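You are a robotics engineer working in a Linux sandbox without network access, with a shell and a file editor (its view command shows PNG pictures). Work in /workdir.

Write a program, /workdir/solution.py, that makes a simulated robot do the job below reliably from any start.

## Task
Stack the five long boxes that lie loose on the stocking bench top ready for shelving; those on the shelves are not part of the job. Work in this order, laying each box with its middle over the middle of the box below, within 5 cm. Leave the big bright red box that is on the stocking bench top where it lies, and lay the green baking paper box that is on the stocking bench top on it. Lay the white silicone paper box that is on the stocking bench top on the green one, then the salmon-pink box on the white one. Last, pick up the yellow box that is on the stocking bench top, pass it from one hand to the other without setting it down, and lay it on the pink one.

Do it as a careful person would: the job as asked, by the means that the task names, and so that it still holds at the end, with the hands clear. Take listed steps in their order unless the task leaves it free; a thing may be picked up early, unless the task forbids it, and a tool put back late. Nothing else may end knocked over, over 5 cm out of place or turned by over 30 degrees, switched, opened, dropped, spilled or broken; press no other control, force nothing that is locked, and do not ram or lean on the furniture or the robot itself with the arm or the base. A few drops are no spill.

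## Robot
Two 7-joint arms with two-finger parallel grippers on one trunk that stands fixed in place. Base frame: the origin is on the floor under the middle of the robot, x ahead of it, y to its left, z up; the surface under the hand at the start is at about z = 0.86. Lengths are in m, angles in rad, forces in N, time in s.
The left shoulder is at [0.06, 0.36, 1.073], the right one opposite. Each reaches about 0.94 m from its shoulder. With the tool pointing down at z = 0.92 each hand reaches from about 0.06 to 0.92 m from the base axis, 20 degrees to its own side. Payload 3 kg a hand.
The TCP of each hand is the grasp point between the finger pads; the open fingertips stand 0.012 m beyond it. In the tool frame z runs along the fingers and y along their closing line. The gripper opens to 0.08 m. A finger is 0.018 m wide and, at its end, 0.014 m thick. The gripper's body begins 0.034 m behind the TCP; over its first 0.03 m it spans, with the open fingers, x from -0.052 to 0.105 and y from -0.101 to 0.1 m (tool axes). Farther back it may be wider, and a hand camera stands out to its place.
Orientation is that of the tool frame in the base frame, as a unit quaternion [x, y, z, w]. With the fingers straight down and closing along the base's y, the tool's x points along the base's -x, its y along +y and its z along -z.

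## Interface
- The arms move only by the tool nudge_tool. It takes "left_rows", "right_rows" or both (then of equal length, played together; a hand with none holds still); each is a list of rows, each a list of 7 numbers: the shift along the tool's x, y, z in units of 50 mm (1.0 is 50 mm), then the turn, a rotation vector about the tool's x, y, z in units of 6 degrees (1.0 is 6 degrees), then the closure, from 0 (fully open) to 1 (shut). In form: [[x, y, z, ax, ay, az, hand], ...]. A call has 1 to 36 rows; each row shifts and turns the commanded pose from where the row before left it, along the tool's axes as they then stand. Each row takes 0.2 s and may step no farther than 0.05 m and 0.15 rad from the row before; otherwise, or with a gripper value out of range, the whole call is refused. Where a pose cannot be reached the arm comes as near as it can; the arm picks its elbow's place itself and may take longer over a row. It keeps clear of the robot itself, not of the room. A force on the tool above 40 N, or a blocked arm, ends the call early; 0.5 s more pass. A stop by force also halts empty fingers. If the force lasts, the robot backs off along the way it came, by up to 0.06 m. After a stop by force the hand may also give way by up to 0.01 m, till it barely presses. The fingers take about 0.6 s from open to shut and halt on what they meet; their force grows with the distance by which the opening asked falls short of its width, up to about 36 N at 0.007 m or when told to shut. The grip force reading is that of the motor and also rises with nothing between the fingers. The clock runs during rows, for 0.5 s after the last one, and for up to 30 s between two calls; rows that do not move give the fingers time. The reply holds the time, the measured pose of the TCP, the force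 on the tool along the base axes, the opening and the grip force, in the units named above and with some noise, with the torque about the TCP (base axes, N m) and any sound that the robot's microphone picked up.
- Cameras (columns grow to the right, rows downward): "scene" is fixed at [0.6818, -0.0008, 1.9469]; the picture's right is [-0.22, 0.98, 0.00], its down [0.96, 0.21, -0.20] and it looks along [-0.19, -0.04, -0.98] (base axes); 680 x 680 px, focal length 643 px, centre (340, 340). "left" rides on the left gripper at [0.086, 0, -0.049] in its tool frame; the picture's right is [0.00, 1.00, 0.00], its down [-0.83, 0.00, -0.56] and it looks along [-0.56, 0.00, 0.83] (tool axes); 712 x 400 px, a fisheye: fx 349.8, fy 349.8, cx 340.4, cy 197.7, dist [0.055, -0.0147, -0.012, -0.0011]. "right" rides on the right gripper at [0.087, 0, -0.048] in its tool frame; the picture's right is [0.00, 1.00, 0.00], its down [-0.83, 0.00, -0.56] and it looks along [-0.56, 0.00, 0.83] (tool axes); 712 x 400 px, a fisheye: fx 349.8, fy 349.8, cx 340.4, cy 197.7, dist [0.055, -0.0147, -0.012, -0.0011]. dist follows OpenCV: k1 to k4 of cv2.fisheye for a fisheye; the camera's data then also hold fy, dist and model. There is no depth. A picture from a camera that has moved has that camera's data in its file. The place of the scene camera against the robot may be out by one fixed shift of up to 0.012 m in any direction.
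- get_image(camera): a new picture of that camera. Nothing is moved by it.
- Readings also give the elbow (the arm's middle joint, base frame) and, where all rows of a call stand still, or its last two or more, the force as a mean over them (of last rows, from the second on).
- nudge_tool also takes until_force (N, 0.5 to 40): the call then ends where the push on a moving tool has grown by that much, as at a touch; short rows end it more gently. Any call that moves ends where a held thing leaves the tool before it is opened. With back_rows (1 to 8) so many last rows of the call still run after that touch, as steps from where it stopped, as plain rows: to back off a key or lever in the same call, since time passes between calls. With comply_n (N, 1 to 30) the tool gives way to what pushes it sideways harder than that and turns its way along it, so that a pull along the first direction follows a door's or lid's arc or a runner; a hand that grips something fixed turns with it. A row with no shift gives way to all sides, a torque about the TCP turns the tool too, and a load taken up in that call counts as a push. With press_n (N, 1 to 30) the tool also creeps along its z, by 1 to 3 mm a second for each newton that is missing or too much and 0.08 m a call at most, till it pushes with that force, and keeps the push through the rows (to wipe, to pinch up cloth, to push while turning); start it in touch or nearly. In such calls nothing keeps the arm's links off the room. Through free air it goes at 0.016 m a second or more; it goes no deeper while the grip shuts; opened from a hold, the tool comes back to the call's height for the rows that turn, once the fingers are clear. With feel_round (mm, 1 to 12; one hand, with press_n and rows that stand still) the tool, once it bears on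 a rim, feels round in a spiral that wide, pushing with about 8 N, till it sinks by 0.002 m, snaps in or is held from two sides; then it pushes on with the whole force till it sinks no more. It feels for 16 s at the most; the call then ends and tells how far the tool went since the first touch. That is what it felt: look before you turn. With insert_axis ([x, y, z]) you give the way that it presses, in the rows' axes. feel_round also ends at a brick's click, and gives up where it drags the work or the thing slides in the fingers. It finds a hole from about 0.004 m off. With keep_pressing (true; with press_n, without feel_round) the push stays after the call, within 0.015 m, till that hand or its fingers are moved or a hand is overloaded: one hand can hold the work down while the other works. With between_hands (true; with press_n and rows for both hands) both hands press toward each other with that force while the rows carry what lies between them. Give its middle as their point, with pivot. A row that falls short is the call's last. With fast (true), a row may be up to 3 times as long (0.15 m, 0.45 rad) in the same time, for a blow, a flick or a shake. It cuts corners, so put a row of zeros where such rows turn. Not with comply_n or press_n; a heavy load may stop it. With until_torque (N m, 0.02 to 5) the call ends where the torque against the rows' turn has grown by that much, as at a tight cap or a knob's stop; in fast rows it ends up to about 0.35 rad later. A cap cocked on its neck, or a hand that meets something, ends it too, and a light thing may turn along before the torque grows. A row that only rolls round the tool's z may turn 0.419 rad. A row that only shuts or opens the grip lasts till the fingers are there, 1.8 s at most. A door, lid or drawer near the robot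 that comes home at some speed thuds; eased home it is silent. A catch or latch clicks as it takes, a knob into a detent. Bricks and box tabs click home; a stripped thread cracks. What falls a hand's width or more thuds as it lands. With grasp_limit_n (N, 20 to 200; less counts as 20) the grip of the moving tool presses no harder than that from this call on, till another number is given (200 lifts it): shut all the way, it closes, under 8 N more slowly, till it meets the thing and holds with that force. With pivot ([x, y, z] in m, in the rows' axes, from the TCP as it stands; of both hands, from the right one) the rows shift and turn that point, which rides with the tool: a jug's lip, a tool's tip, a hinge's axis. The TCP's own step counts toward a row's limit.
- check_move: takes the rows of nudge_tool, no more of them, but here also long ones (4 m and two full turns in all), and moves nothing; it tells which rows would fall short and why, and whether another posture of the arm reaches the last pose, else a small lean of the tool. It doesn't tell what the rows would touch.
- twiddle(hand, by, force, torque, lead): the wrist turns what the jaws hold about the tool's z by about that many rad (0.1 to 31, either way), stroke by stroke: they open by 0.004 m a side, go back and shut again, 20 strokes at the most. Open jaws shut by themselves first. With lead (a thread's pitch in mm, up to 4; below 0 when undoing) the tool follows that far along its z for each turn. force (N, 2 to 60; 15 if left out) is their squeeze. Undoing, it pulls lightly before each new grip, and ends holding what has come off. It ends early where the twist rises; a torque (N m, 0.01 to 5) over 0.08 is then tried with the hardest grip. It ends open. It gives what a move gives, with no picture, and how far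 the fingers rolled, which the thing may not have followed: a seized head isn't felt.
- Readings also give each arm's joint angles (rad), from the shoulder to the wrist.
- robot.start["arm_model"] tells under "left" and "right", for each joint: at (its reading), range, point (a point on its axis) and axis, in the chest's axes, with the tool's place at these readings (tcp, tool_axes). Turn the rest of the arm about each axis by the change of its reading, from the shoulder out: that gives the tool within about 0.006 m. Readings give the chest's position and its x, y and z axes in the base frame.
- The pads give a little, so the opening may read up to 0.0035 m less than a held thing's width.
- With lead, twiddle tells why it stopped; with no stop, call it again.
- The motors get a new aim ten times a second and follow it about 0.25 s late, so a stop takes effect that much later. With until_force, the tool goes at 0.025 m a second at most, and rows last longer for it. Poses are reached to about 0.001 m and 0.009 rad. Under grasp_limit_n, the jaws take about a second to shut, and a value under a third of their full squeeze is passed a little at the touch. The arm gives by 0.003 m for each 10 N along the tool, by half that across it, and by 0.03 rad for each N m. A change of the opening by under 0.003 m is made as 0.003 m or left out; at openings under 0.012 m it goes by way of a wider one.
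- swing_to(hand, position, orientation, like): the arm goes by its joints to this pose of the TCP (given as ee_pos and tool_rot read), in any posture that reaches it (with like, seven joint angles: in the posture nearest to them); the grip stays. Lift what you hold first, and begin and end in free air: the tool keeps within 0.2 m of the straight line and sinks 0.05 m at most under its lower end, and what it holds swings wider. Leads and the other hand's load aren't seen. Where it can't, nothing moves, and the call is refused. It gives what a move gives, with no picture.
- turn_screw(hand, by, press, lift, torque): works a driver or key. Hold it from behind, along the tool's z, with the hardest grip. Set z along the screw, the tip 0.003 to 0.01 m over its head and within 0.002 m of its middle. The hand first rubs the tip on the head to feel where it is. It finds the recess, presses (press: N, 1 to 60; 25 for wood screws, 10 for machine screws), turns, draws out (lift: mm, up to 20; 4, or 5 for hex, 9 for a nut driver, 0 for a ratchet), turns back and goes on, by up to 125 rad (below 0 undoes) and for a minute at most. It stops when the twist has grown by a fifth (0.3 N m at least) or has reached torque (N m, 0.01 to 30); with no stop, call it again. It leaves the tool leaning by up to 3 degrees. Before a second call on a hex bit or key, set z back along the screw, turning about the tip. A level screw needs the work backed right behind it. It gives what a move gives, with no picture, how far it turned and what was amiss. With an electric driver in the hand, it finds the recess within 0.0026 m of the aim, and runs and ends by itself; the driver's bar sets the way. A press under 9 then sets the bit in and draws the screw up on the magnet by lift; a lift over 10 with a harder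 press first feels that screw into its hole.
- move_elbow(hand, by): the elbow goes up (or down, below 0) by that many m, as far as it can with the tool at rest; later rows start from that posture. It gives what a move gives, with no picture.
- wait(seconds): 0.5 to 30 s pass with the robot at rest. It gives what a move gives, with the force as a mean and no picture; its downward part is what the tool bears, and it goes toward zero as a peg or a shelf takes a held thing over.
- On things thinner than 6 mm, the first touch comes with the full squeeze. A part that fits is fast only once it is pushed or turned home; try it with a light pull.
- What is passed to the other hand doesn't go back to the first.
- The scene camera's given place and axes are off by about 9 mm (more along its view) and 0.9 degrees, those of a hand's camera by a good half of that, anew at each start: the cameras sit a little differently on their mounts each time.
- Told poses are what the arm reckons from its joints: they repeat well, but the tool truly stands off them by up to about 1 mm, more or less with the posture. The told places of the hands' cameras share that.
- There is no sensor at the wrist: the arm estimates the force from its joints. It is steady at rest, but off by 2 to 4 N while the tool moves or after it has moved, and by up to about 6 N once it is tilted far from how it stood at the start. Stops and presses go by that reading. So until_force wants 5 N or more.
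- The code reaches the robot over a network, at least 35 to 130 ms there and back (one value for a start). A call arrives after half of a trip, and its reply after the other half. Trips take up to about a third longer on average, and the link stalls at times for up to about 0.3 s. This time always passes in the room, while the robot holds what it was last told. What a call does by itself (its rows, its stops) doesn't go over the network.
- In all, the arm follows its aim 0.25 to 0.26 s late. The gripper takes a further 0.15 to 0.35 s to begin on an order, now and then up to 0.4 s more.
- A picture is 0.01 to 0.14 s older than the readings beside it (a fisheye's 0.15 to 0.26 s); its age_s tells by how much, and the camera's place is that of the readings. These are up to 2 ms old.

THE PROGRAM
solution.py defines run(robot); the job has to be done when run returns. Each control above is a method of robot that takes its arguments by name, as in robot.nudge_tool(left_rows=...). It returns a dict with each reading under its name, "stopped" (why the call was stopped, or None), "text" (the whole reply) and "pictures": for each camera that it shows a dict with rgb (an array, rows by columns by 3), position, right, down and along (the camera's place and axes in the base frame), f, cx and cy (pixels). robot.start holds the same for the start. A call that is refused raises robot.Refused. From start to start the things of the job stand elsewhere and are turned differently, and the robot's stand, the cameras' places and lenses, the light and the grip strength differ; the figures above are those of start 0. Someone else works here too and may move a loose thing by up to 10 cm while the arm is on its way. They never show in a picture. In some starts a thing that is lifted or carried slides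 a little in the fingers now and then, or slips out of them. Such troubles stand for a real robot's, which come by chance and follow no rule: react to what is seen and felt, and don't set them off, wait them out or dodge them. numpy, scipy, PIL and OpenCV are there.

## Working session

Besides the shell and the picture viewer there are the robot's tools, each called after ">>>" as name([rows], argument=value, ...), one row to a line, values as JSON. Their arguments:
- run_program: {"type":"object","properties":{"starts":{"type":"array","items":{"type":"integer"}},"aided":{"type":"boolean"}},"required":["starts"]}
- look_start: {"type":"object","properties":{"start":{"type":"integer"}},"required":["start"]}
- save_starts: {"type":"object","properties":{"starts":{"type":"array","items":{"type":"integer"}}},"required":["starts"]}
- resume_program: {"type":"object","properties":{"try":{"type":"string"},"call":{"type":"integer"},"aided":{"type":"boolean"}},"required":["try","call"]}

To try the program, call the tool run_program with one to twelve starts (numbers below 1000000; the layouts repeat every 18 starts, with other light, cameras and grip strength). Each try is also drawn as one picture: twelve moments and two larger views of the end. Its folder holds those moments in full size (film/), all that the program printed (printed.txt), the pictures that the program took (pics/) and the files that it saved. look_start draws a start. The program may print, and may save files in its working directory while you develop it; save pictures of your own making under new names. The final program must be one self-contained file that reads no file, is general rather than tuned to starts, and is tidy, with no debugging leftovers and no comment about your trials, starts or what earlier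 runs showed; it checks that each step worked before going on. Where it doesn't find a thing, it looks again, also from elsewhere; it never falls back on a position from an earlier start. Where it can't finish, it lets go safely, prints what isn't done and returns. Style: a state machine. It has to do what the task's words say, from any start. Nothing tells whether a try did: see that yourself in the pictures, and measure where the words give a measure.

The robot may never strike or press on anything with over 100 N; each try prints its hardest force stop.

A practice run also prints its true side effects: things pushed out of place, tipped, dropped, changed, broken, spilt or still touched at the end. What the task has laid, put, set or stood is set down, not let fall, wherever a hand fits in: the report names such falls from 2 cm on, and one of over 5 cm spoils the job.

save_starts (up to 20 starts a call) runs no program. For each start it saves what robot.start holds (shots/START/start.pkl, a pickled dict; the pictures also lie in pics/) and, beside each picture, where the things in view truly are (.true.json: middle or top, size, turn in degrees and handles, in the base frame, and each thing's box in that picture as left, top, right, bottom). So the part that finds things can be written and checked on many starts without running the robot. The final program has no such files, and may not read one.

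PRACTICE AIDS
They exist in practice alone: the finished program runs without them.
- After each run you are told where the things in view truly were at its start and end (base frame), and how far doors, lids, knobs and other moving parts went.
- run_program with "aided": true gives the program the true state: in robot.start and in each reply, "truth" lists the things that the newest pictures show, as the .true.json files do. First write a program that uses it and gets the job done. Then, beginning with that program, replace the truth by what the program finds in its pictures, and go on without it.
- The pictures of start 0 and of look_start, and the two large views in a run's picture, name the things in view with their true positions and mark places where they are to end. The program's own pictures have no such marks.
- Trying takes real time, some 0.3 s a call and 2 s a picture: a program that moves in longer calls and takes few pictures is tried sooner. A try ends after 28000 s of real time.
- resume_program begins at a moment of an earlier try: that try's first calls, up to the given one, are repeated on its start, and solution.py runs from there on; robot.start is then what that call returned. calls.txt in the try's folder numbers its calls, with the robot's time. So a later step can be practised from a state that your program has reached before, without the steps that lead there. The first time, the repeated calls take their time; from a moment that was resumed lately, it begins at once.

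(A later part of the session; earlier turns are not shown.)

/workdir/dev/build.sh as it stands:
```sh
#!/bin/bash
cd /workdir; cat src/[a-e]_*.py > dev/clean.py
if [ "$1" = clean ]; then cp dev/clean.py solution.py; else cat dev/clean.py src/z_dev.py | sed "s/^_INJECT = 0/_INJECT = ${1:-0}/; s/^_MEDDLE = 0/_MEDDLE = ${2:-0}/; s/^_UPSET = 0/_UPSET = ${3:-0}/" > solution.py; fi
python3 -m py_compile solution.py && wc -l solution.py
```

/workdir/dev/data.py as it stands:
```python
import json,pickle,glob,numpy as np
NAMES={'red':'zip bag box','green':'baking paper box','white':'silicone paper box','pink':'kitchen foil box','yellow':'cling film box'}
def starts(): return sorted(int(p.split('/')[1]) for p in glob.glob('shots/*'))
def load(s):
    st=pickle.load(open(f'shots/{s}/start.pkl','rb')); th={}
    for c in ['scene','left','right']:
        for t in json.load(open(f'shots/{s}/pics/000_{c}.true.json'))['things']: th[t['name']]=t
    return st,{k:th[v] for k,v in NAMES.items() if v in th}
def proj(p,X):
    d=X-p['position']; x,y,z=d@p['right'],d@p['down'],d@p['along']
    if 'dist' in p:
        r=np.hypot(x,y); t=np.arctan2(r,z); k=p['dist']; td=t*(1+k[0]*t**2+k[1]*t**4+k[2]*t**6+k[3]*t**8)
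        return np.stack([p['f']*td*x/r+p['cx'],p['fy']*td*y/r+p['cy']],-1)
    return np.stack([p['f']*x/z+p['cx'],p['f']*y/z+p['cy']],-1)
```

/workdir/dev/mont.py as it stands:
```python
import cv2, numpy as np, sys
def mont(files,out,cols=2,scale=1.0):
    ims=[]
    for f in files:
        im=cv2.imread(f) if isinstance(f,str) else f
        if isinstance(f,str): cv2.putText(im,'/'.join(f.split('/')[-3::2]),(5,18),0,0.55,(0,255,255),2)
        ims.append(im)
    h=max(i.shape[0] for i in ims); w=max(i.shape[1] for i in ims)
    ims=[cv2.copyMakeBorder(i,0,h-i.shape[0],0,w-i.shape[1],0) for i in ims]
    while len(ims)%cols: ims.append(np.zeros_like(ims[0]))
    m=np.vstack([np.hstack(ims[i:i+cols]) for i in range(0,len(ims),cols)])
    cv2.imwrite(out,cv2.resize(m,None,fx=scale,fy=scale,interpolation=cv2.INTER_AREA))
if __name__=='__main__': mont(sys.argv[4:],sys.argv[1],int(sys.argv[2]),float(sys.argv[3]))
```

```bash
cd /workdir && cp -r src src_v7 && dev/build.sh clean && cp solution.py dev/solution_v7.py && cat src/b_vision.py
```

```text
1953 solution.py


# ---------------------------------------------------------------- seeing

# How far a box may be from its guess: along, across, up, roll, pitch, yaw. Zero holds it fixed.
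LYING = np.array([0.02, 0.02, 0.0, 0.0, 0.0, 5 * DEG])
LEVEL = np.array([0.02, 0.02, 0.015, 0.0, 0.0, 5 * DEG])
ANYHOW = np.array([0.02, 0.02, 0.02, 0.0, 5 * DEG, 5 * DEG])
HELD = np.array([0.02, 0.005, 0.01, 0.0, 5 * DEG, 1.5 * DEG])
# How far a camera may be from its told place and axes.
SCENE_MOUNT = np.array([0.012, 0.012, 0.018, 0.9 * DEG, 0.9 * DEG, 0.9 * DEG])
HAND_MOUNT = np.array([0.004, 0.004, 0.006, 0.5 * DEG, 0.5 * DEG, 0.5 * DEG])
BANDS = {"white": "maroon", "yellow": "teal"}  # the colour of the band and the print on a box's front
# The mix of red, green and blue in which a box's outline stands out; and one for the band on its front.
EDGE_MIXES = {"red": [(1, -1, 0)], "green": [(-0.5, 1, -0.5)], "white": [(-0.3, 0, 1.3), (0.5, -0.5, 0)],
              "pink": [(1, -1, 0)], "yellow": [(0.3, 0.7, -1), (-0.5, 0, 0.5)]}


def sample(image, pixels):
    """The image's values at pixel coordinates, which come in an array of any shape."""
    flat = pixels.reshape(-1, 2).astype(np.float32) - 0.5
    padded = np.zeros((-(-max(len(flat), 1) // 1000) * 1000, 2), np.float32)
    padded[:len(flat)] = flat
    values = cv2.remap(image, padded.reshape(-1, 1000, 2), None, cv2.INTER_LINEAR,
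                       borderMode=cv2.BORDER_REPLICATE)
    values = values.reshape(-1, *image.shape[2:])[:len(flat)]
    return values.reshape(pixels.shape[:-1] + image.shape[2:])


class Camera:
    """What is learnt about a camera: its error of place and axes, and the bench's colour in it."""

    def __init__(self, name):
        self.slack = SCENE_MOUNT if name == "scene" else HAND_MOUNT
        self.error = np.zeros(6)
        self.bench = None


class View:
    """One picture, with the balls that stand for the robot's parts as they were at the time."""

    def __init__(self, camera, picture, balls):
        self.camera, self.lens, self.balls = camera, picture, balls
        self.told = Frame(np.asarray(picture["position"]),
                          np.column_stack([picture["right"], picture["down"], picture["along"]]))
        rgb = np.asarray(picture["rgb"], np.float32)
        self.size = np.array(rgb.shape[1::-1])
        smooth = cv2.GaussianBlur(rgb, (0, 0), 1.2)
        self._learn_bench(smooth)
        self.rgb = cv2.GaussianBlur(rgb, (0, 0), 0.7) / camera.bench
        self.tone = np.log((smooth + 8) / (camera.bench + 8))

    def _learn_bench(self, image):
        """Take the commonest pale colour in the bench's plane as the bench's own."""
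        points = grid(np.arange(0.45, 0.87, 0.012), np.arange(-0.55, 0.5, 0.012), [BENCH_Z])
        colours = sample(image, self.project(points[self.shows(points)]))
        pale = colours[(colours.min(1) > 0.65 * colours.max(1)) & (colours.max(1) > 90)]
        if len(pale) > 150 and len(pale) > 0.35 * len(colours):
            self.camera.bench = np.median(pale, 0)
        elif self.camera.bench is None:
            self.camera.bench = np.percentile(image.reshape(-1, 3), 70, axis=0)

    def frame(self):
        true = self.told.shifted(self.camera.error)
        return true.centre, true.axes

    def project(self, points):
        eye, axes = self.frame()
        rays = (points - eye) @ axes
        lens = self.lens
        if lens.get("model") == "fisheye":
            radius = np.hypot(rays[..., 0], rays[..., 1]) + 1e-12
            angle = np.minimum(np.arctan2(radius, rays[..., 2]), 1.3)
            scale = angle * np.polyval([*lens["dist"][::-1], 1], angle ** 2) / radius
        else:
            scale = 1 / np.maximum(rays[..., 2], 1e-6)
        focal = [lens["f"], lens.get("fy", lens["f"])]
        return rays[..., :2] * scale[..., None] * focal + [lens["cx"], lens["cy"]]

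    def shows(self, points, boxes=()):
        """Which of the points are in the picture, hidden neither by the robot nor by the boxes."""
        eye, axes = self.frame()
        pixels = self.project(points)
        far = np.linalg.norm(points - eye, axis=-1)
        rays = (points - eye) / far[..., None]
        seen = ((pixels > 3) & (pixels < self.size - 3)).all(-1) & (rays @ axes[:, 2] > 0.5)
        for *centre, radius in self.balls:
            depth = rays @ (centre - eye)
            off = np.sum((centre - eye) ** 2) - depth ** 2
            seen &= ~((off < radius ** 2) & (depth > 0) & (depth - radius < far))
        for box in boxes:
            seen &= ~box.hides(eye, points, 0.004)
        return seen

    def likeness(self, name, points):
        """How much the picture at the points looks like that box, or like the bench: 0 to 1."""
        red, green, blue = np.moveaxis(sample(self.tone, self.project(points)), -1, 0)
        warm, lemon = red - green, green - blue
        hue, strength = np.arctan2(lemon, warm) / DEG, np.hypot(warm, lemon)
        if name == "red":
            return ramp(warm, 0.04, 0.14) * ramp(hue, 26, 16) * ramp(red, -0.45, -0.25)
        if name == "pink":
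            return (ramp(warm, 0.03, 0.09) * ramp(warm, 0.85, 0.6) * ramp(red, -0.25, -0.05)
                    * ramp(warm / (strength + 1e-6), 0.15, 0.3))
        if name == "green":
            return ramp(-warm, 0.04, 0.12) * ramp(lemon, 0.0, 0.06)
        if name == "yellow":
            return ramp(lemon, 0.03, 0.12) * ramp(np.abs(hue - 80), 24, 17) * ramp(red, -0.45, -0.25)
        if name == "white":
            return ramp(blue, 0.0, 0.18) * ramp(blue - red, 0.01, 0.06) * ramp(strength, 0.25, 0.17)
        if name == "maroon":
            return ramp(warm, 0.03, 0.1) * ramp(hue, 55, 40) * ramp(red, 0.2, 0.05)
        if name == "teal":
            return ramp(blue - red, 0.05, 0.15) * ramp(-warm, 0.04, 0.12)
        if name == "card":
            return ramp(strength, 0.18, 0.28) * ramp(np.abs(hue - 62), 16, 10) * ramp(red, -0.05, -0.15)
        if name == "glare":
            return ramp(green, 0.1, 0.2) * ramp(strength, 0.25, 0.17)
        return ramp(strength, 0.13, 0.08) * ramp(green, -0.5, -0.35) * ramp(blue - red, 0.07, 0.04)

    def contrast(self, name, inside, outside):
        """How the box's colours fall off between two sets of pixels, as a mean over the first axis."""
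        change = np.mean(sample(self.rgb, inside) - sample(self.rgb, outside), axis=0)
        return np.max(change @ np.transpose(EDGE_MIXES[name]), axis=-1)

    def colour_share(self, box, others=()):
        """The share of the box's top face that shows its colour; None if too little can be judged."""
        face = box.world(grid(np.linspace(-0.95, 0.95, 30), np.linspace(-0.7, 0.7, 5), [1]) * box.half)
        seen = face[self.shows(face, others)]
        like = self.likeness(box.name, seen)
        judged = np.sum(like + (1 - like) * (1 - self.likeness("glare", seen)))
        return like.sum() / judged if judged > 0.2 * len(face) else None


def search(view, guess, radius, swing, others=(), count=1):
    """The best matches for a box at the guess's height, within a radius and a turn of the guess.

    Each comes with a score: the share of its top face that shows its colour, less what speaks
    against it. Glare, white print and the shade of a higher box speak neither for nor against.
    """
    cell = 0.004 if radius < 0.3 else 0.005
    pad = int(0.24 / cell)
    steps = np.arange(-int(radius / cell) - pad, int(radius / cell) + pad + 1) * cell
    points = grid(guess.centre[0] + steps, guess.centre[1] + steps, [guess.top])
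    seen = view.shows(points, others)
    eye = view.frame()[0]

    def chart(name):
        values = np.zeros(len(points), np.float32)
        values[seen] = view.likeness(name, points[seen])
        return values.reshape(len(steps), -1)

    def patch(corners):
        mask = np.zeros((2 * pad + 1, 2 * pad + 1), np.uint8)
        pixels = ((corners[:, :2] - guess.centre[:2]) / cell + pad)[:, ::-1]
        cv2.fillConvexPoly(mask, cv2.convexHull(np.int32(pixels * 16)), 1, shift=4)
        return mask

    def grown(mask, cells):
        return cv2.dilate(mask, np.ones((2 * cells + 1, 2 * cells + 1), np.uint8)).astype(np.float32)

    like = chart(guess.name)
    if guess.name in BANDS:
        like = np.maximum(like, chart(BANDS[guess.name]) * cv2.dilate(like, np.ones((7, 7), np.uint8)))
    unlike = (1 - like) * (1 - chart("glare")) * seen.reshape(like.shape)
    for other in others:
        if other.top > guess.top + 0.02:
            unlike[other.beside(points).reshape(like.shape) < 0.04] = 0
    yaws = guess.yaw + np.linspace(-swing, swing, 2 * round(swing / (3 * DEG)) + 1)
    scores = []
    for yaw in yaws:
        corners = Box.flat(guess.name, guess.centre, yaw, guess.foot).corners()
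        outline = patch(eye + (corners - eye) * ((eye[2] - guess.top) / (eye[2] - corners[:, 2:])))
        face, ring = grown(patch(corners), 0), grown(outline, 5) - grown(outline, 1)
        scores.append((cv2.matchTemplate(like, face - 2.0 * ring, cv2.TM_CCORR)
                       - cv2.matchTemplate(unlike, 0.6 * face, cv2.TM_CCORR)) / face.sum())
    scores = np.reshape(scores, (len(yaws), -1))
    best_yaws, scores = yaws[scores.argmax(0)], scores.max(0)
    places = guess.centre[:2] + grid(steps[pad:-pad], steps[pad:-pad])
    scores -= 0.03 * np.linalg.norm(places - guess.centre[:2], axis=1) / radius
    matches = []
    for _ in range(count):
        best = scores.argmax()
        matches.append((Box.flat(guess.name, places[best], best_yaws[best], guess.foot), float(scores[best])))
        scores[matches[-1][0].beside(places) < 0.02] = -np.inf
    return matches


@dataclass
class Outline:
    """Points of a box's edges (in its own axes) and where one view shows them."""
    view: View
    name: str
    points: np.ndarray
    pixels: np.ndarray
    normals: np.ndarray  # outward, scaled so that a misfit of 1 is as large as the noise
    sought: np.ndarray  # all the points that were looked for

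    def misfit(self, box):
        return np.sum((self.view.project(box.world(self.points)) - self.pixels) * self.normals, -1)


def edge_points(view, box, others):
    """Points on the box's visible outline: their pixels, outward normals, pixels per metre and noise.

    The white box's sides are as grey as the bench, so the rim of its top face stands in. A face
    that is seen at a grazing angle may not show its colour, so the outline lies anywhere on it.
    """
    half = box.half
    eye = box.local(view.frame()[0])
    rows = []
    for (along, first, second), a, b in product(((0, 1, 2), (1, 0, 2), (2, 0, 1)), (-1, 1), (-1, 1)):
        heights = a * eye[first] - half[first], b * eye[second] - half[second]
        on_top = second == 2 and b == 1 and heights[1] > 0
        if not (on_top if box.name == "white" else (heights[0] > 0) != (heights[1] > 0)):
            continue
        across, sign, height = (first, a, heights[1]) if heights[1] > 0 else (second, b, heights[0])
        edge = np.zeros((int(half[along] / 0.0035), 3))
        edge[:, along] = np.linspace(-1, 1, len(edge)) * (half[along] - 0.007)
        edge[:, first], edge[:, second] = a * half[first], b * half[second]
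        slant = height / np.linalg.norm(edge - eye, axis=1)
        grazing = (slant < 0.15) & (across == 2)
        edge[grazing, across] = 0.0
        rows += [[*point, *np.eye(3)[along], *(sign * np.eye(3)[across]), blur]
                 for point, blur in zip(edge, grazing * slant * half[across])]
    rows = np.reshape(rows, (-1, 10))
    points, tangents, outwards, blurs = np.hsplit(rows[view.shows(box.world(rows[:, :3]), others)], (3, 6, 9))
    pixels = view.project(box.world(points))
    tangent = view.project(box.world(points + 1e-4 * tangents)) - pixels
    normals = tangent[:, ::-1] * [1, -1] / np.linalg.norm(tangent, axis=1, keepdims=True)
    outward = view.project(box.world(points + 1e-4 * outwards)) - pixels
    normals *= np.sign(np.sum(normals * outward, 1))[:, None]
    scale = view.lens["f"] / np.linalg.norm(points - eye, axis=1)
    return points, pixels, normals, scale, 0.6 + (0.0003 + 0.6 * blurs[:, 0]) * scale


def trace(view, box, reach, others=()):
    """Look for the box's outline in the view, up to `reach` metres from where it should be."""
    points, pixels, normals, scale, noise = edge_points(view, box, others)
    step = np.clip(reach * scale / 12, 0.25, 4.0)
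    offsets = np.arange(-13, 14) * step[:, None]
    sideways, depth = grid([-1.5, 0, 1.5], [0.7, 1.7]).T[..., None, None, None]
    lines = pixels[:, None] + offsets[..., None] * normals[:, None] + sideways * normals[:, None, ::-1] * [1, -1]
    across = depth * np.maximum(step, 1.0)[:, None, None] * normals[:, None]
    drop = view.contrast(box.name, lines - across, lines + across)
    rows, peak = np.arange(len(points)), drop[:, 1:-1].argmax(1) + 1
    before, at, after = drop[rows, peak - 1], drop[rows, peak], drop[rows, peak + 1]
    shift = offsets[rows, peak] + step * (after - before) / np.maximum(4 * at - 2 * before - 2 * after, 1e-6)
    found = (at > 0.05) & (at >= before) & (at >= after)
    pixels = pixels + shift[:, None] * normals
    normals = normals / noise[:, None]
    return Outline(view, box.name, points[found], pixels[found], normals[found], points)


def adjust(guesses, outlines, slack, cameras=(), start=None, tolerance=1.0):
    """The boxes that fit the outlines best; the given cameras' errors are fitted with them."""
    names = list(guesses)
    sigma = np.concatenate([slack] * len(names) + [camera.slack for camera in cameras])

    def unpack(x):
        parts = (x * sigma).reshape(-1, 6)
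        for camera, error in zip(cameras, parts[len(names):]):
            camera.error = error
        return {name: guesses[name].shifted(part) for name, part in zip(names, parts)}

    def misfits(x):
        boxes = unpack(x)
        return np.concatenate([outline.misfit(boxes[outline.name]) for outline in outlines])

    x = np.zeros(len(sigma)) if start is None else start
    for widening in (16, 8, 4, 2, 1, 1) if start is None else (2, 1, 1):
        misfit = misfits(x)
        slopes = np.zeros((len(misfit), len(x)))
        for i in np.flatnonzero(sigma):
            slopes[:, i] = (misfits(x + 1e-3 * np.eye(len(x))[i]) - misfit) / 1e-3
        weights = 0.3 / (1 + (misfit / (tolerance * widening)) ** 2) / tolerance ** 2
        x = x - np.linalg.solve(slopes.T * weights @ slopes + np.eye(len(x)), slopes.T * weights @ misfit + x)
    return unpack(x), x


@dataclass
class Fit:
    """A box fitted to pictures, and how well they bear it out."""
    box: Box
    outlines: list
    sides: int      # points of the long edges that were found where the box puts them
    ends: int       # the same for the edges of its ends
    support: float  # the share of such points among those looked for, the ends weighing more


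def fit(guess, views, slack, others=(), reaches=(0.010, 0.005, 0.003)):
    """Fit a box to its outline in the views, starting from a guess."""
    box, x = guess, np.zeros(6)
    for reach in reaches:
        outlines = [trace(view, box, reach, others) for view in views]
        boxes, x = adjust({guess.name: guess}, outlines, slack, start=x, tolerance=reach / 0.003)
        box = boxes[guess.name]

    def tally(points):
        on_end = np.abs(points[:, 0]) > box.half[0] - 1e-6
        return np.array([np.sum(~on_end), np.sum(on_end)])

    found, sought = np.zeros((2, 2), int)
    for outline in outlines:
        found += tally(outline.points[np.abs(outline.misfit(box)) < 2.2])
        sought += tally(outline.sought)
    return Fit(box, outlines, *found, found @ [1, 4] / max(1, sought @ [1, 4]))


def find(view, guess, radius, swing, slack, others=()):
    """Search a view for a box and fit it. Returns the fit and its merit, or None and 0."""
    best, best_merit = None, 0.0
    for match, score in search(view, guess, radius, swing, others, 3 if radius > 0.3 else 1):
        if score > 0.15:
            found = fit(match, [view], slack, others)
            for along in (-0.016, 0.016) if found.support < 0.9 else ():
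                slid = fit(match.shifted([along, 0, 0, 0, 0, 0]), [view], slack, others)
                if slid.support > found.support + 0.05 and slid.ends > found.ends:
                    found = slid
            merit = score * found.support ** 2
            if found.support > 0.5 and found.sides > 30 and merit > best_merit:
                best, best_merit = found, merit
    return best, best_merit


def fit_held(guess, tcp, view):
    """How a held box has sunk and tipped in the fingers, from the picture of that hand's camera."""
    hinge = Frame(tcp, guess.axes)
    moves = grid([-0.0025, 0, 0.0025], np.arange(-0.006, 0.037, 0.003), np.arange(-14, 15, 2) * DEG)
    boxes = [hinge.shifted([0, aside, -sink, 0, tip, 0]) @ hinge.inverse() @ guess for aside, sink, tip in moves]
    rim = grid(np.linspace(-0.95, 0.95, 90), [-1, 1], [1]) * guess.half
    inside, outside = (np.array([box.world(rim + np.sign(rim) * [0, margin, 0]) for box in boxes])
                       for margin in (-0.0015, 0.0015))
    drop, seen = view.contrast(guess.name, view.project(inside)[None], view.project(outside)[None]), view.shows(outside)
    borne_out = np.sum(np.clip(drop / 0.08, -0.4, 1) * seen, 1) / (seen.sum(1) + 6)
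    doubt = 0.1 * ramp(np.abs(moves[:, 1]), 0, 0.008) + 0.12 * ramp(np.abs(moves[:, 2]), 0, 4 * DEG)
    return fit(boxes[np.argmax(borne_out - doubt)], [view], HELD, reaches=(0.002, 0.0015))


def bottom_print(view, box, face, others):
    """How clearly a long face (-1, 1: the sides, 0: the top) shows the one dark line that a box's bottom bears.

    The face is cut into twelve lengths. The line runs through the middle ones, but not through the ends.
    """
    normal = np.array([0.0, face, 1 - abs(face)])
    along, across = np.hsplit(grid(np.linspace(-0.9, 0.9, 180) * box.half[0], np.arange(-0.022, 0.023, 0.002)), 2)
    points = box.world(along * [1, 0, 0] + across * np.cross(normal, [1, 0, 0]) + box.half[1] * normal)
    brightness = np.log(sample(view.rgb, view.project(points)).max(1) + 0.05).reshape(12, -1, 23).mean(1)
    seen = view.shows(points, others).reshape(12, -1).mean(1) > 0.9
    ends = [end for end in (0, -1) if seen[end]]
    if ends:
        brightness -= brightness[ends].mean(0)
    bands = (brightness[:, 2:] + brightness[:, 1:-1] + brightness[:, :-2]) / 3
    darker = (np.minimum(bands[:, :-10], bands[:, 10:]) - bands[:, 5:-5]) * seen[:, None]
    return np.sort(darker[2:-2], axis=0)[2].max()


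CARTON_TOP = BENCH_Z + 0.175  # the tips of an open carton's flaps
CARTON_OVERHANG = 0.05        # how far those stand out over its walls


class Bench:
    """A map of the bench top: where it is bare, and where other things than the boxes stand."""
    CELL = 0.005
    XS, YS = np.arange(0.15, 1.2, CELL), np.arange(-0.95, 0.9, CELL)

    def __init__(self, view, boxes):
        self.eye = view.frame()[0]
        points = grid(self.XS, self.YS, [BENCH_Z])
        seen = self._image(view.shows(points))
        plain = view.likeness("bench", points) > 0.5
        bright = (view.likeness("glare", points) > 0.5) | (view.likeness("white", points) > 0.5)
        boxed = self._image(np.any([box.hides(self.eye, points, 0.018) for box in boxes], axis=0))
        bare = self._opened(self._image(plain) & seen)
        top = self._extent(bare | boxed, seen)
        free = top & (1 - self._opened(1 - (bare | boxed)))
        in_view = seen & top & (1 - boxed)
        clutter, paper = (self._opened(self._image(mask) & in_view) for mask in (~plain & ~bright, bright))
        self.to_edge, self.to_taken = self._distances(top), self._distances(free)
        self.to_clutter, self.to_paper = self._distances(1 - clutter), self._distances(1 - paper)
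        rim, foot = (self._cardboard(view, boxes, height, top) for height in (CARTON_TOP, BENCH_Z))
        self.carton = self._bounds(view, rim & (self._distances(1 - foot) < CARTON_OVERHANG))

    def _image(self, mask):
        return np.uint8(mask).reshape(len(self.XS), -1)

    @staticmethod
    def _opened(mask):
        return cv2.morphologyEx(mask, cv2.MORPH_OPEN, np.ones((3, 3), np.uint8))

    def _distances(self, mask):
        """How far each cell of the mask is from the nearest one outside it."""
        return np.minimum(cv2.distanceTransform(np.uint8(mask), cv2.DIST_L2, 5) * self.CELL, 1.0)

    def _extent(self, bench, seen):
        """All that lies beyond the bench's near edge and its right end."""
        votes = np.where(seen, 2.0 * bench - 1, -0.2)[self.XS < 0.8][:, self.YS < 0.3]
        totals = votes[::-1, ::-1].cumsum(0).cumsum(1)[::-1, ::-1]
        near, right = np.unravel_index(totals.argmax(), totals.shape)
        top = np.zeros_like(seen)
        top[max(near, 1):, max(right, 1):] = 1
        return top

    def _cardboard(self, view, boxes, height, top):
        """The carton's outline as it shows in the plane at that height: the large patches of brown card.

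        What is small, or narrow and juts out in front, is another thing of the same colour.
        """
        def patches(mask, gap):
            closed = cv2.morphologyEx(mask, cv2.MORPH_CLOSE, np.ones((gap, gap), np.uint8))
            return sorted(cv2.findContours(closed, cv2.RETR_EXTERNAL, cv2.CHAIN_APPROX_SIMPLE)[0], key=cv2.contourArea)

        def filled(contours):
            return cv2.drawContours(np.zeros_like(top), contours, -1, 1, cv2.FILLED)

        points = grid(self.XS, self.YS, [height])
        brown = (view.likeness("card", points) > 0.5) & view.shows(points)
        for box in boxes:
            brown &= ~box.hides(self.eye, self._on_bench(points), 0.008)
        found = patches(self._opened(self._image(brown) & top), 3)
        flaps = [patch for patch in found[:-1] if cv2.contourArea(patch) * self.CELL ** 2 > 0.004] + found[-1:]
        carton = filled(patches(filled(flaps), 9)[-1:])
        widths = carton.sum(1) * self.CELL
        tip, front = np.argmax(widths > 0), np.argmax(widths[2:] - widths[:-2] > 0.08) + 2
        if (front - tip) * self.CELL < 0.05:
            carton[:front] = 0
        return filled([cv2.convexHull(cv2.findNonZero(carton))] if found else [])

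    def _bounds(self, view, carton):
        """The carton's near side and its two ends. An end that is out of view is taken to be far off."""
        rows, columns = np.nonzero(carton)
        if not len(rows):
            return self.XS[-1], 0.0, 0.0
        near, ends = self.XS[rows.min()], self.YS[[columns.min(), columns.max()]]
        past_ends = np.array([[near + 0.015, y, CARTON_TOP] for y in ends + [-0.025, 0.025]])
        return near, *(ends + ~view.shows(past_ends) * [-0.15, 0.35])

    def _on_bench(self, points):
        """Where the camera's rays through the points meet the bench."""
        return self.eye + (points - self.eye) * ((self.eye[2] - BENCH_Z) / (self.eye[2] - points[..., 2:]))

    def _read(self, distances, points):
        return sample(distances, (points[..., 1::-1] - [self.YS[0], self.XS[0]]) / self.CELL + 0.5)

    def inland(self, points):
        """How far the points are from the edge of the bench."""
        return self._read(self.to_edge, points)

    def room(self, points):
        """How far the bench is bare around the points, the five boxes apart."""
        return self._read(self.to_taken, points)

    def may_lie_on_paper(self, box):
        """Whether a sheet comes so near the box that it may run on under it."""
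        return self._read(self.to_paper, box.underside()).min() < 0.05

    def cluttered(self, points):
        """Which of the points may lie in one of the other things on the bench."""
        return self._read(self.to_clutter, self._on_bench(points)) < 0.008

    def off_carton(self, points):
        """The least distance by which the points pass beside or over the open carton."""
        near, right, left = self.carton
        x, y, z = points.T
        return np.max([near - x, right - y, y - left, z - CARTON_TOP], axis=0).min()
```

```bash
cd /workdir && ls dev runs | head -200; cat dev/firsts.py; cat dev/replay.py
```

```text
dev:
a.png
b.png
base.py
build.sh
c1.txt
c2.txt
c3.txt
c4.txt
carton6.pkl
clean.py
clean_old.py
col.py
col2.py
data.py
dead.pkl
e1.py
edit1.py
edit10.py
edit11.py
edit12.py
edit2.py
edit3.py
edit4.py
edit5.py
edit6.py
edit7.py
edit8.py
edit9.py
firsts.py
ident.pkl
ident2.pkl
ident2.txt
insp.pkl
insp.py
list.py
m0.png
m1.png
m2.png
mont.py
montage.py
probe_chk.py
probe_flip.py
probe_grip.py
probe_pull.py
probe_pull2.py
probe_read.py
probe_shut.py
probe_swap.py
probe_unfold.py
reg_new.pkl
reg_old.pkl
replay.py
sag.pkl
sag28.pkl
sag30.pkl
slips049.png
solution_v2.py
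solution_v3.py
solution_v4.py
solution_v5.py
solution_v6.py
solution_v7.py
sub.py
sum.py
t1.py
t15.py
t_arm.py
t_band.py
t_beside.py
t_carton.py
t_carton2.py
t_carton3.py
t_carton4.py
t_carton5.py
t_carton6.py
t_dead.py
t_dead2.py
t_faces.py
t_fall.py
t_front.py
t_grips.py
t_held.py
t_hold.py
t_hold2.py
t_ident.py
t_ident2.py
t_ident_show.py
t_insp.py
t_insp2.py
t_insp3.py
t_insp4.py
t_moved.py
t_nocarton.py
t_notice.py
t_over.py
t_paper.py
t_plan.py
t_plan_old.py
t_posture.py
t_r9.py
t_r9b.py
t_r9c.py
t_rate.py
t_reg.py
t_reg2.py
t_roll.py
t_sag.py
t_sag2.py
t_scene.py
t_side.py
t_slip.py
t_swap.py
t_tip.py
t_why.py
t_x.py
x_roll.py
x_stroke.py

runs:
002_start0
003_start0
004_start0
004_start15
004_start22
007_start0
008_start4
009_start4
010_start4
011_start0
011_start1
011_start2
011_start3
011_start4
011_start5
012_start10
012_start11
012_start12
012_start13
012_start14
012_start15
012_start16
012_start17
012_start6
012_start7
012_start8
012_start9
013_start11
014_start10
014_start11
014_start14
014_start15
014_start2
014_start7
015_start18
015_start19
015_start21
015_start23
015_start24
015_start26
016_start24
017_start24
018_start24
019_start24
020_start24
021_start24
022_start24
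023_start24
024_start24
025_start24
026_start24
027_start27
027_start28
027_start29
027_start30
027_start31
027_start32
027_start33
027_start34
027_start35
027_start36
027_start37
027_start42
028_start45
028_start54
028_start56
028_start57
028_start58
028_start59
028_start61
028_start62
028_start67
028_start69
028_start70
028_start71
029_start72
029_start73
029_start74
029_start81
029_start83
"""The first pictures of every try, one try for each start number."""
import sys; sys.path.insert(0,'/workdir/dev')
from replay import *
import data, os
TRUE={}
for s in data.starts():
    if s%18 not in TRUE or len(TRUE[s%18])<5:
        th={}
        for c in ['scene','left','right']:
            for t in json.load(open(f'/workdir/shots/{s}/pics/000_{c}.true.json'))['things']: th[t['name']]=t
        TRUE.setdefault(s%18,{}).update({n:Box.flat(n,th[m]['centre'],th[m]['yaw']*DEG) for n,m in NAMES.items() if m in th})
for f in sorted(glob.glob('/workdir/runs/*/calls.pkl'),reverse=True):
    k=int(f.split('start')[1].split('/')[0])%18
    if len(TRUE.get(k,()))<5:
        r=pickle.load(open(f,'rb'))[0][2]
        if r['t']==0 and r.get('truth'):
            th={t['name']:t for t in r['truth']}
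            TRUE.setdefault(k,{}).update({n:Box.flat(n,th[m]['centre'],th[m]['yaw']*DEG) for n,m in NAMES.items() if m in th})
def dataset():
    dirs={}; donors={}
    for d in sorted(glob.glob('/workdir/runs/*')):
        n=int(d.split('start')[1])
        if all(os.path.exists(f'{d}/pics/{f}.png') for f in ('000_left','004_scene','005_right','006_left')) and open(d+'/calls.txt').readline().strip().endswith('nudge_tool') and int(d.split('/')[-1][:3])>=20:
            if n not in dirs: dirs[n]=d
            if os.path.exists(d+'/calls.pkl'):
                c=pickle.load(open(d+'/calls.pkl','rb'))
                if c[0][2]['t']==0 and c[3][0]=='get_image': donors[n%18]=c[:6]
    return dirs,donors
def first_job(d,donors):
    n=int(d.split('start')[1]); c=donors[n%18]
    st=dict(c[0][2]); st['pictures']={k:pic(f'{d}/pics/000_{k}.png') for k in ('scene','left','right')}
    job=Job(type('R',(),{'start':st})); job.arms.readings=c[2][2]
    files={'scene':'004_scene','right':'005_right','left':'006_left'}
    job.arms.look=lambda cam: job.arms.view(cam,{'pictures':{cam:pic(f'{d}/pics/{files[cam]}.png')}})
    return job,TRUE[n%18]
"""Replay a try's calls into the current code, up to a call; keeps the job and all views."""
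import sys,glob,json,pickle; sys.path.insert(0,'/workdir/dev')
from mont import mont
from data import NAMES
exec(open('/workdir/dev/clean.py').read())
class Halt(BaseException): pass
def folder(n): return glob.glob(f'/workdir/runs/{int(n):03d}_*' if isinstance(n,int) else f'/workdir/runs/{int(n.split(":")[0]):03d}_start{n.split(":")[1]}')[0]
def pic(f):
    p=json.load(open(f[:-4]+'.json')); p={k:(np.array(v) if k in('position','right','down','along') else v) for k,v in p.items()}
    p['rgb']=cv2.imread(f)[...,::-1].copy(); p['file']=f; return p
def load_calls(n):
    d=folder(n); calls=pickle.load(open(d+'/calls.pkl','rb'))
    files=sorted((f for f in glob.glob(d+'/pics/*.png')),key=lambda f:int(f.split('/')[-1].split('_')[0]))
    first=[f for f in files if '/000_' in f]; rest=[f for f in files if '/000_' not in f]
    calls[0][2]['pictures']={f.split('_')[-1][:-4]:pic(f) for f in first}
    for k,kw,r in calls:
        if k=='get_image' and rest: f=rest.pop(0); assert kw['camera'] in f; r['file']=f
    return calls
class Fake:
    class Refused(Exception): pass
    def __init__(s,n,upto): s.calls=load_calls(n); s.start=s.calls[0][2]; s.i=0; s.upto=upto; s.truth={}; s.note(s.start)
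    def note(s,r):
        for t in r.get('truth') or []:
            for n,m in NAMES.items():
                if t['name']==m: s.truth[n]=t
    def __getattr__(s,k):
        def f(**kw):
            s.i+=1
            if s.i>s.upto or s.i>=len(s.calls): raise Halt('limit')
            kk,kkw,r=s.calls[s.i]
            if kk!=k or set(kw)!=set(kkw) or kw.get('camera')!=kkw.get('camera'): raise Halt(f'mismatch at {s.i}: {k} {kk}')
            if 'file' in r: r['pictures']={kw['camera']:pic(r['file'])}
            s.note(r); return r
        return f
def replay(n,upto):
    fake=Fake(n,upto); job=Job(fake); job.views={}; look=job.arms.look
    def spy(c):
        v=look(c); job.views[fake.i]=v; return v
    job.arms.look=spy; job.fake=fake
    try: job.run()
    except Halt as h: print('halt:',h)
    return job
def tbox(calls,i,n):
    for k,kw,r in calls[i::-1]:
        for t in r.get('truth') or []:
            if t['name']==NAMES[n]: return Box(np.array(t['centre']),turn(t['yaw']*DEG*UP),n),t['tilt']
def job_at(calls,i,like=None):
    """The job as it stood when call i (a picture) was made, and that view."""
    job=Job(type('R',(),{'start':calls[0][2]})); r=calls[i][2]
    job.arms.readings=next(c[2] for c in calls[i::-1] if 't' in c[2]); st=r.get('state')
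    if st:
        job.boxes={n:Box(c,a,n) for n,(c,a) in st['boxes'].items()}; job.hand=st['hand']; job.held=st['held'] and Box(*st['held'])
        for n,(e,b) in st['cams'].items(): job.arms.cameras[n].error=e; job.arms.cameras[n].bench=b
    elif like: job.arms.cameras=like.arms.cameras
    cam=calls[i][1]['camera']
    return job,job.arms.view(cam,{'pictures':{cam:pic(r['file'])}})
def draw(view,fits=(),boxes=(),mask=False):
    im=np.ascontiguousarray(view.lens['rgb'][...,::-1]).copy()
    if mask:
        P=grid(np.arange(0,1.3,.01),np.arange(-1,1,.01),[0.9]); s=view.shows(P)
        for u in view.project(P[~s]): cv2.circle(im,tuple(np.int32(np.clip(u,-9,9999)).tolist()),1,(255,0,0),-1)
    for b in boxes:
        for u in edge_points(view,b,())[1]: cv2.circle(im,tuple(np.int32((u-.5)*16).tolist()),20,(255,255,0),-1,shift=4)
    for f in fits:
        for o in f.outlines:
            if o.view is view:
                for u in view.project(f.box.world(o.sought)): cv2.circle(im,tuple(np.int32((u-.5)*16).tolist()),16,(0,255,255),-1,shift=4)
                for u,m in zip(o.pixels,o.misfit(f.box)): cv2.circle(im,tuple(np.int32((u-.5)*16).tolist()),20,(255,0,255) if abs(m)<2.2 else (0,0,0),-1,shift=4)
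    return im
def sb(b): return f"{b.name}({b.centre[0]:.3f},{b.centre[1]:.3f},{b.centre[2]:.3f},{b.yaw/DEG:.1f},{b.slope/DEG:.1f})"
def sf(f): return f and f"{sb(f.box)} sides{f.sides} ends{f.ends} sup{f.support:.2f}"
if __name__=='__main__':
    calls=load_calls(sys.argv[1]); fs=[calls[int(i)][2]['file'] for i in sys.argv[2:]]; mont(fs,'/workdir/dev/a.png',2 if len(fs)>1 else 1,1.0)
```

```bash
cd /workdir && cut -c1-230 runs/089_start1429/log.txt | head -90; cat dev/t_plan.py
```

```text
survey    t8 call5 cpu11.9 r(0.543,-0.288,0.891,-90,0.0)e[-2,0,0,-0.1,t0] g(0.397,-0.353,0.889,-90,0.0)e[-1,-0,0,-0.5,t0] y(0.444,0.015,0.885,2,0.0)e[0,3,0,0.3,t0] p(0.656,0.083,0.887,-90,0.0)e[-3,1,-1,-0.1,t0] w(0.646,-0.386,0.88
plan      t8 call5 cpu0.7 white right aside c3.5 grip[1.0, 0.02, 0.015, 0.08, 0.0, 0.0] goal [ 0.72  -0.38   0.885] -90 meet None
sight     t24 call7 cpu0.8 w(0.645,-0.386,0.885,-79,0.0)e[-1,-0,0,-0.1,t0]
grasp     t34 call14 cpu0.5 held w(0.645,-0.386,0.914,-79,0.2)e[-1,0,-1,0.1,t0] F17.2 q[0.255, 0.33, -0.344, 2.053, 0.155, 0.785, -1.948]
   stop call 18 stopped in row 8 (right hand): the force on the tool changed by as much as was asked; the  at [0.7204, -0.3999, 0.8949] F [-1.2, -0.2, -1.7]
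lay       t46 call20 cpu0.2 w(0.720,-0.380,0.885,-90,0.0)e[-1,-1,0,-0.0,t0]
verify    t48 call22 cpu0.1 w(0.721,-0.380,0.885,-90,0.0)e[-1,-0,0,-0.2,t0]
plan      t48 call22 cpu0.0 green right stack c0.8 grip[1.0, 0.0, 0.023, 0.08, 0.0, 0.0] goal [ 0.542 -0.289  0.951] -90 meet None
   MOVED green call 29 t 60.7 [0.396, -0.354, 0.889] -89.0 -> [0.396, -0.354, 0.919] -89.0 tilt 0 L [0.3707, 0.5801, 1.2005] R [0.3961, -0.3546, 0.9251]
   MOVED green call 32 t 63.1 [0.396, -0.354, 0.919] -89.0 -> [0.35, -0.337, 0.93] -89.0 tilt 0 L [0.3708, 0.5801, 1.2005] R [0.3499, -0.3377, 0.9357]
   MOVED green call 34 t 65.8 [0.35, -0.337, 0.93] -89.0 -> [0.35, -0.337, 0.902] -89.0 tilt 0 L [0.3707, 0.5801, 1.2005] R [0.3501, -0.338, 0.9078]
   MOVED green call 35 t 67.9 [0.35, -0.337, 0.902] -89.0 -> [0.35, -0.337, 0.889] -89.0 tilt 0 L [0.3707, 0.5801, 1.2005] R [0.3499, -0.3378, 0.895]
   stop call 35 stopped in row 7 (right hand): the force on the tool changed by as much as was asked; the  at [0.3499, -0.3378, 0.895] F [-0.6, -0.8, -2.7]
   MOVED by meddling before sight: green by [-0.046  0.018] 0 deg, call 42
sight     t83 call44 cpu0.9 g(0.349,-0.335,0.889,-89,0.0)e[-2,-1,0,0.1,t0]
plan      t83 call44 cpu0.0 green right stack c0.0 grip[1.0, 0.0, 0.023, 0.08, 0.0, 0.0] goal [ 0.542 -0.289  0.951] -90 meet None
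sight     t86 call46 cpu0.7 g(0.349,-0.337,0.889,-89,0.0)e[0,-1,0,-0.3,t0]
grasp     t96 call53 cpu0.4 held g(0.349,-0.336,0.918,-89,0.1)e[-1,1,-1,-0.3,t0] F17.1 q[0.689, -0.709, -0.792, 3.004, -0.693, 0.81, -1.03]
aim       t99 call56 cpu0.7 held g(0.382,-0.289,0.992,-90,0.1)e[-1,0,-1,0.2,t0] F17.3 q[0.848, -0.737, -0.668, 2.819, -0.513, 1.005, -0.96]
   stop call 60 stopped in row 8 (right hand): the force on the tool changed by as much as was asked; the  at [0.5424, -0.2907, 0.9563] F [0.0, 0.6, -4.1]
lay       t111 call63 cpu0.4 g(0.542,-0.289,0.951,-90,0.0)e[-2,0,0,-0.0,t0]
verify    t113 call65 cpu0.1 g(0.542,-0.291,0.951,-90,0.0)e[-0,-0,0,0.1,t0]
plan      t113 call65 cpu0.0 white right stack c0.6 grip[1.0, 0.0, 0.023, 0.08, 0.0, 0.0] goal [ 0.542 -0.291  1.005] -90 meet None
sight     t115 call67 cpu0.6 w(0.720,-0.380,0.885,-90,0.0)e[-1,-1,0,-0.4,t0]
grasp     t126 call74 cpu0.4 held w(0.719,-0.381,0.914,-91,0.4)e[-0,0,-1,0.4,t0] F17.9 q[0.67, 0.689, -0.826, 1.74, 0.602, 0.981, -1.95]
aim       t130 call77 cpu0.7 held w(0.687,-0.291,1.047,-90,0.7)e[-1,-0,-1,-0.2,t1] F17.4 q[0.932, 0.419, -0.949, 1.759, 0.384, 1.159, -1.702]
   stop call 81 stopped in row 8 (right hand): the force on the tool changed by as much as was asked; the  at [0.5417, -0.2901, 1.0076] F [0.3, -1.9, -0.5]
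lay       t142 call84 cpu0.5 w(0.542,-0.291,1.005,-90,0.0)e[-0,-0,0,0.1,t0]
verify    t143 call86 cpu0.0 w(0.541,-0.290,1.005,-90,0.0)e[-1,-1,0,0.1,t0]
plan      t143 call86 cpu0.0 pink right stack c0.2 grip[1.0, 0.0, 0.023, 0.08, 0.0, 0.0] goal [ 0.541 -0.29   1.058] -90 meet None
sight     t147 call88 cpu0.6 p(0.654,0.081,0.887,-90,0.0)e[-1,-1,-1,-0.4,t0]
grasp     t159 call95 cpu0.4 held p(0.656,0.082,0.917,-90,0.2)e[-2,-0,-1,-0.5,t0] F17.5 q[1.079, 0.873, -0.651, 1.302, 0.536, 1.14, -1.18]
   stop call 96 injected in row 8 of 23 at [0.6086, -0.0897, 1.1056] F [-1.5, 0.0, -1.2]
   FELL pink {'centre': [0.667, -0.05, 0.887], 'yaw': -93.0, 'tilt': 90}
!! Setback in aim: the right hand did not get there: injected in row 8 of 23
recover   t166 call98 cpu0.0 
survey    t170 call100 cpu1.2 r(0.542,-0.289,0.891,-90,0.0)e[-1,-1,0,0.0,t0] g(0.542,-0.291,0.951,-90,0.0)e[-0,-1,0,0.1,t0] w(0.541,-0.290,1.005,-90,0.0)e[-1,-1,0,0.1,t0] y(0.443,0.014,0.885,2,0.0)e[-1,2,0,0.4,t0] p(0.667,-0.048,0
plan      t170 call100 cpu0.1 pink right stack c1.9 grip[-1.0, 0.0, 0.023, 0.08, 0.0, 0.0] goal [ 0.541 -0.29   1.058] 90 meet None
sight     t176 call102 cpu0.2 p(0.666,-0.052,0.887,87,0.0)e[-2,1,0,-0.3,t90]
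inspect   t180 call104 cpu0.8 pink FELL? tilt 90 -> roll [0.51 0.13] by left [(1, 0.21), (0, -0.01)]
sight     t190 call107 cpu0.3 p(0.670,-0.053,0.887,86,0.0)e[-3,-3,0,-0.6,t90]
grasp     t201 call114 cpu0.4 held p(0.672,-0.047,0.911,87,0.6)e[3,-0,-6,0.5,t90] F17.5 q[0.691, 0.716, -0.164, 1.401, 0.12, 1.035, -1.126]
   stop call 118 stopped in row 12 (left hand): the force on the tool changed by as much as was asked; the  at [0.5301, 0.1511, 0.9045] F [0.2, 0.3, -1.5]
roll      t225 call123 cpu0.4 p(0.520,0.180,0.887,-15,0.0)e[1,-5,0,1.0,t0]
verify    t226 call125 cpu0.1 p(0.517,0.182,0.887,-16,0.0)e[-2,-4,0,0.2,t0]
plan      t226 call125 cpu0.0 pink right stack c0.9 grip[1.0, 0.0, 0.023, 0.08, 0.0, 0.0] goal [ 0.541 -0.29   1.058] -90 meet None
sight     t235 call128 cpu0.3 p(0.518,0.187,0.887,-15,0.0)e[-2,1,0,0.5,t0]
inspect   t252 call134 cpu0.3 pink FELL? tilt 0 -> stack [(1, -0.01), (0, -0.0), (-1, 0.0), (0, 0.0)]
sight     t255 call136 cpu0.2 p(0.518,0.186,0.887,-16,0.0)e[-2,1,0,0.5,t0]
grasp     t266 call143 cpu0.3 held p(0.518,0.187,0.915,-16,0.1)e[-2,0,-2,0.4,t0] F17.2 q[1.689, 1.208, -1.316, 1.414, 1.166, 1.396, -2.512]
aim       t273 call146 cpu0.9 held p(0.382,-0.291,1.099,-90,0.2)e[-1,-0,-1,0.3,t0] F17.5 q[2.157, 1.239, -2.297, 2.562, 0.789, 1.646, -2.138]
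   stop call 150 stopped in row 8 (right hand): the force on the tool changed by as much as was asked; the  at [0.5419, -0.2896, 1.0622] F [-0.3, -1.3, -4.1]
lay       t285 call153 cpu0.3 p(0.541,-0.290,1.058,-90,0.0)e[-1,-1,1,0.1,t0]
verify    t287 call155 cpu0.1 p(0.541,-0.292,1.058,-90,0.0)e[1,-1,1,0.3,t0]
plan      t287 call155 cpu0.1 yellow left stack c4.2 grip[1.0, 0.047, 0.018, 0.08, 14.0, 0.0] goal [ 0.541 -0.292  1.11 ] 90 meet [0.41 0.12 0.96]
sight     t294 call158 cpu0.3 y(0.443,0.008,0.885,2,0.0)e[-1,-4,0,0.2,t0]
grasp     t305 call165 cpu0.2 held y(0.443,0.008,0.915,2,0.2)e[-1,-1,0,0.3,t0] F17.0 q[-1.555, -0.564, 2.103, 1.995, 0.677, 1.173, -2.904]
pass_over t338 call180 cpu0.3 held y(0.410,0.119,0.948,90,4.7)e[-2,-0,-3,-0.1,t4] F17.3 q[2.791, -0.374, -1.939, 2.321, -0.29, 0.475, -0.536]
aim       t343 call183 cpu0.5 held y(0.380,-0.289,1.151,91,0.5)e[1,-1,-3,-0.5,t1] F17.3 q[1.094, -1.182, -0.756, 2.51, -0.517, 1.527, -0.897]
   stop call 184 injected in row 7 of 12 at [0.53, -0.335, 1.1562] F [-1.1, -0.1, 0.6]
   FELL yellow {'centre': [0.434, -0.297, 0.885], 'yaw': -81.0, 'tilt': 90}
!! Setback in lay: the right hand did not get there: injected in row 7 of 12
recover   t349 call186 cpu0.0 
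survey    t351 call188 cpu0.8 r(0.542,-0.289,0.891,-90,0.0)e[-1,-1,0,0.0,t0] g(0.542,-0.291,0.951,-90,0.0)e[-0,-1,0,0.1,t0] w(0.541,-0.290,1.005,-90,0.0)e[-1,-1,1,0.1,t0] p(0.541,-0.292,1.058,-90,0.0)e[1,-4,1,-0.7,t0] y(0.434,-0.2
plan      t351 call188 cpu2.0 yellow right pull c1.5 press-1,0,0 by [-0.06  0.02  0.  ]
sight     t358 call190 cpu0.2 y(0.434,-0.296,0.885,-81,0.0)e[-1,1,0,0.3,t90]
   stop call 192 stopped in row 8 (right hand): the force on the tool changed by as much as was asked; the  at [0.4449, -0.2954, 0.9224] F [-2.2, -0.4, 1.6]
   MOVED yellow call 193 t 365.8 [0.434, -0.297, 0.885] -81.0 -> [0.38, -0.277, 0.885] -80.0 tilt 90 L [0.3689, 0.5795, 1.2017] R [0.389, -0.2753, 0.922]
pull      t369 call195 cpu0.0 y(0.378,-0.275,0.885,-81,0.0)e[-3,-2,0,-0.7,t90]
verify    t370 call197 cpu0.1 y(0.380,-0.277,0.885,-80,0.0)e[-0,-0,0,-0.2,t90]
plan      t370 call197 cpu0.0 yellow right stack c0.5 grip[1.0, 0.0, 0.023, 0.08, 0.0, 0.0] goal [ 0.541 -0.292  1.11 ] -90 meet None
sight     t374 call199 cpu0.2 y(0.380,-0.276,0.885,-80,0.0)e[-1,0,0,-0.4,t90]
inspect   t379 call201 cpu0.4 yellow FELL? tilt 90 -> roll [ 0.45 -0.02] by right [(1, 0.21), (0, -0.0)]
sight     t389 call204 cpu0.3 y(0.379,-0.277,0.885,-80,0.0)e[-0,-1,0,-0.3,t90]
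grasp     t399 call211 cpu0.3 held y(0.378,-0.276,0.913,-80,0.3)e[-1,-0,-1,1.0,t90] F16.8 q[0.503, -0.414, -0.374, 2.932, -0.258, 0.613, 1.766]
   stop call 216 stopped in row 11 (right hand): the force on the tool changed by as much as was asked; the at [0.4296, 0.0022, 0.8975] F [-1.6, -0.1, -1.6]
roll      t426 call221 cpu0.6 y(0.400,-0.020,0.885,90,0.0)e[-1,48,0,-1.0,t90]
verify    t427 call223 cpu0.2 y(0.446,-0.019,0.885,91,0.0)e[0,2,0,0.2,t90]
plan      t427 call223 cpu0.0 yellow right stack c0.3 grip[-1.0, 0.0, 0.023, 0.08, 0.0, 0.0] goal [ 0.541 -0.292  1.11 ] 90 meet None
sight     t429 call225 cpu0.2 y(0.447,-0.019,0.885,91,0.0)e[-0,1,0,0.2,t90]
inspect   t433 call227 cpu0.4 yellow FELL? tilt 90 -> roll [0.47 0.  ] by right [(1, 0.22), (0, -0.01)]
sight     t438 call229 cpu0.2 y(0.447,-0.019,0.885,91,0.0)e[-0,1,0,0.1,t90]
grasp     t448 call236 cpu0.3 held y(0.447,-0.018,0.914,91,0.3)e[1,0,-1,-0.0,t90] F16.4 q[1.794, 0.271, -1.065, 2.325, 0.361, 0.714, -1.121]
   stop call 240 stopped in row 11 (right hand): the force on the tool changed by as much as was asked; the at [0.4473, -0.0018, 0.8996] F [-4.6, 1.2, -1.8]
roll      t468 call245 cpu0.2 y(0.420,0.000,0.885,90,0.0)e[2,3,0,-0.0,t0]
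verify    t470 call247 cpu0.1 y(0.422,-0.001,0.885,90,0.0)e[1,1,0,-0.1,t0]
plan      t470 call247 cpu0.0 yellow right stack c0.3 grip[-1.0, 0.0, 0.023, 0.08, 0.0, 0.0] goal [ 0.541 -0.292  1.11 ] 90 meet None
sight     t471 call249 cpu0.2 y(0.422,-0.001,0.885,90,0.0)e[1,1,0,-0.1,t0]
inspect   t482 call253 cpu0.2 yellow FELL? tilt 0 -> stack [(1, 0.01), (0, 0.01), (-1, -0.04), (0, 0.02)]
sight     t486 call255 cpu0.2 y(0.422,-0.001,0.885,90,0.0)e[1,1,0,-0.1,t0]
import sys,time; sys.path.insert(0,'dev')
from data import *; from mont import mont
exec(open('dev/clean.py').read())
def tbox(n,t): return Box.flat(n,t['centre'],t['yaw']*DEG,t['foot_top_z'][0])
class R:
    def __init__(s,st): s.start=st
class FakeBench:
    def __init__(s,p): s.x,s.y=p
    def inland(s,P): return np.maximum(0,np.minimum(P[...,0]-(s.x-0.353),P[...,1]-(s.y-0.827)))
    def room(s,P): return np.minimum(s.inland(P),np.maximum(0,np.minimum(s.x+0.15-P[...,0],s.y+0.15-P[...,1])))
    def cluttered(s,P): return P[...,0]>s.x+0.14
    def may_lie_on_paper(s,b): return False
    def off_carton(s,P): return np.max([s.x+0.117-P[:,0],s.y-0.025-0.18-P[:,1],P[:,1]-s.y-0.15,P[:,2]-CARTON_TOP],axis=0).min()
if __name__=='__main__':
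  for s in range(18):
    st,th=load(s); boxes={n:tbox(n,t) for n,t in th.items()}; pl=Planner(FakeBench(boxes['pink'].centre[:2])); out=''; t0=time.time()
    for i in range(9):
        if len(stack_of(boxes))==5: break
        e=pl.next_errand(boxes)
        if not e: out+=' STUCK'; break
        g=e.grip
        if isinstance(g,Press): out+=f" {e.name[0]}{e.hand[0].upper()}pull{np.round(e.goal.centre-boxes[e.name].centre,2)[:2]}c{e.cost:.1f}"; boxes[e.name]=e.goal; continue
        out+=f" {e.name[0]}{e.hand[0].upper()}"+('' if e.stacking else f">({e.goal.centre[0]:.2f},{e.goal.centre[1]:.2f},{e.goal.yaw/DEG:.0f})")+(f"@({e.meeting.centre[0]:.2f},{e.meeting.centre[1]:.2f})" if e.meeting else f"[{g.offset},{g.depth},{g.opening:.3f},{g.tilt/DEG:.0f},{g.lean/DEG:.0f}]" if g.cost>0.01 else '')+f"c{e.cost:.1f}"
        boxes[e.name]=e.goal
    print(s,out,f'{time.time()-t0:.1f}s')
```

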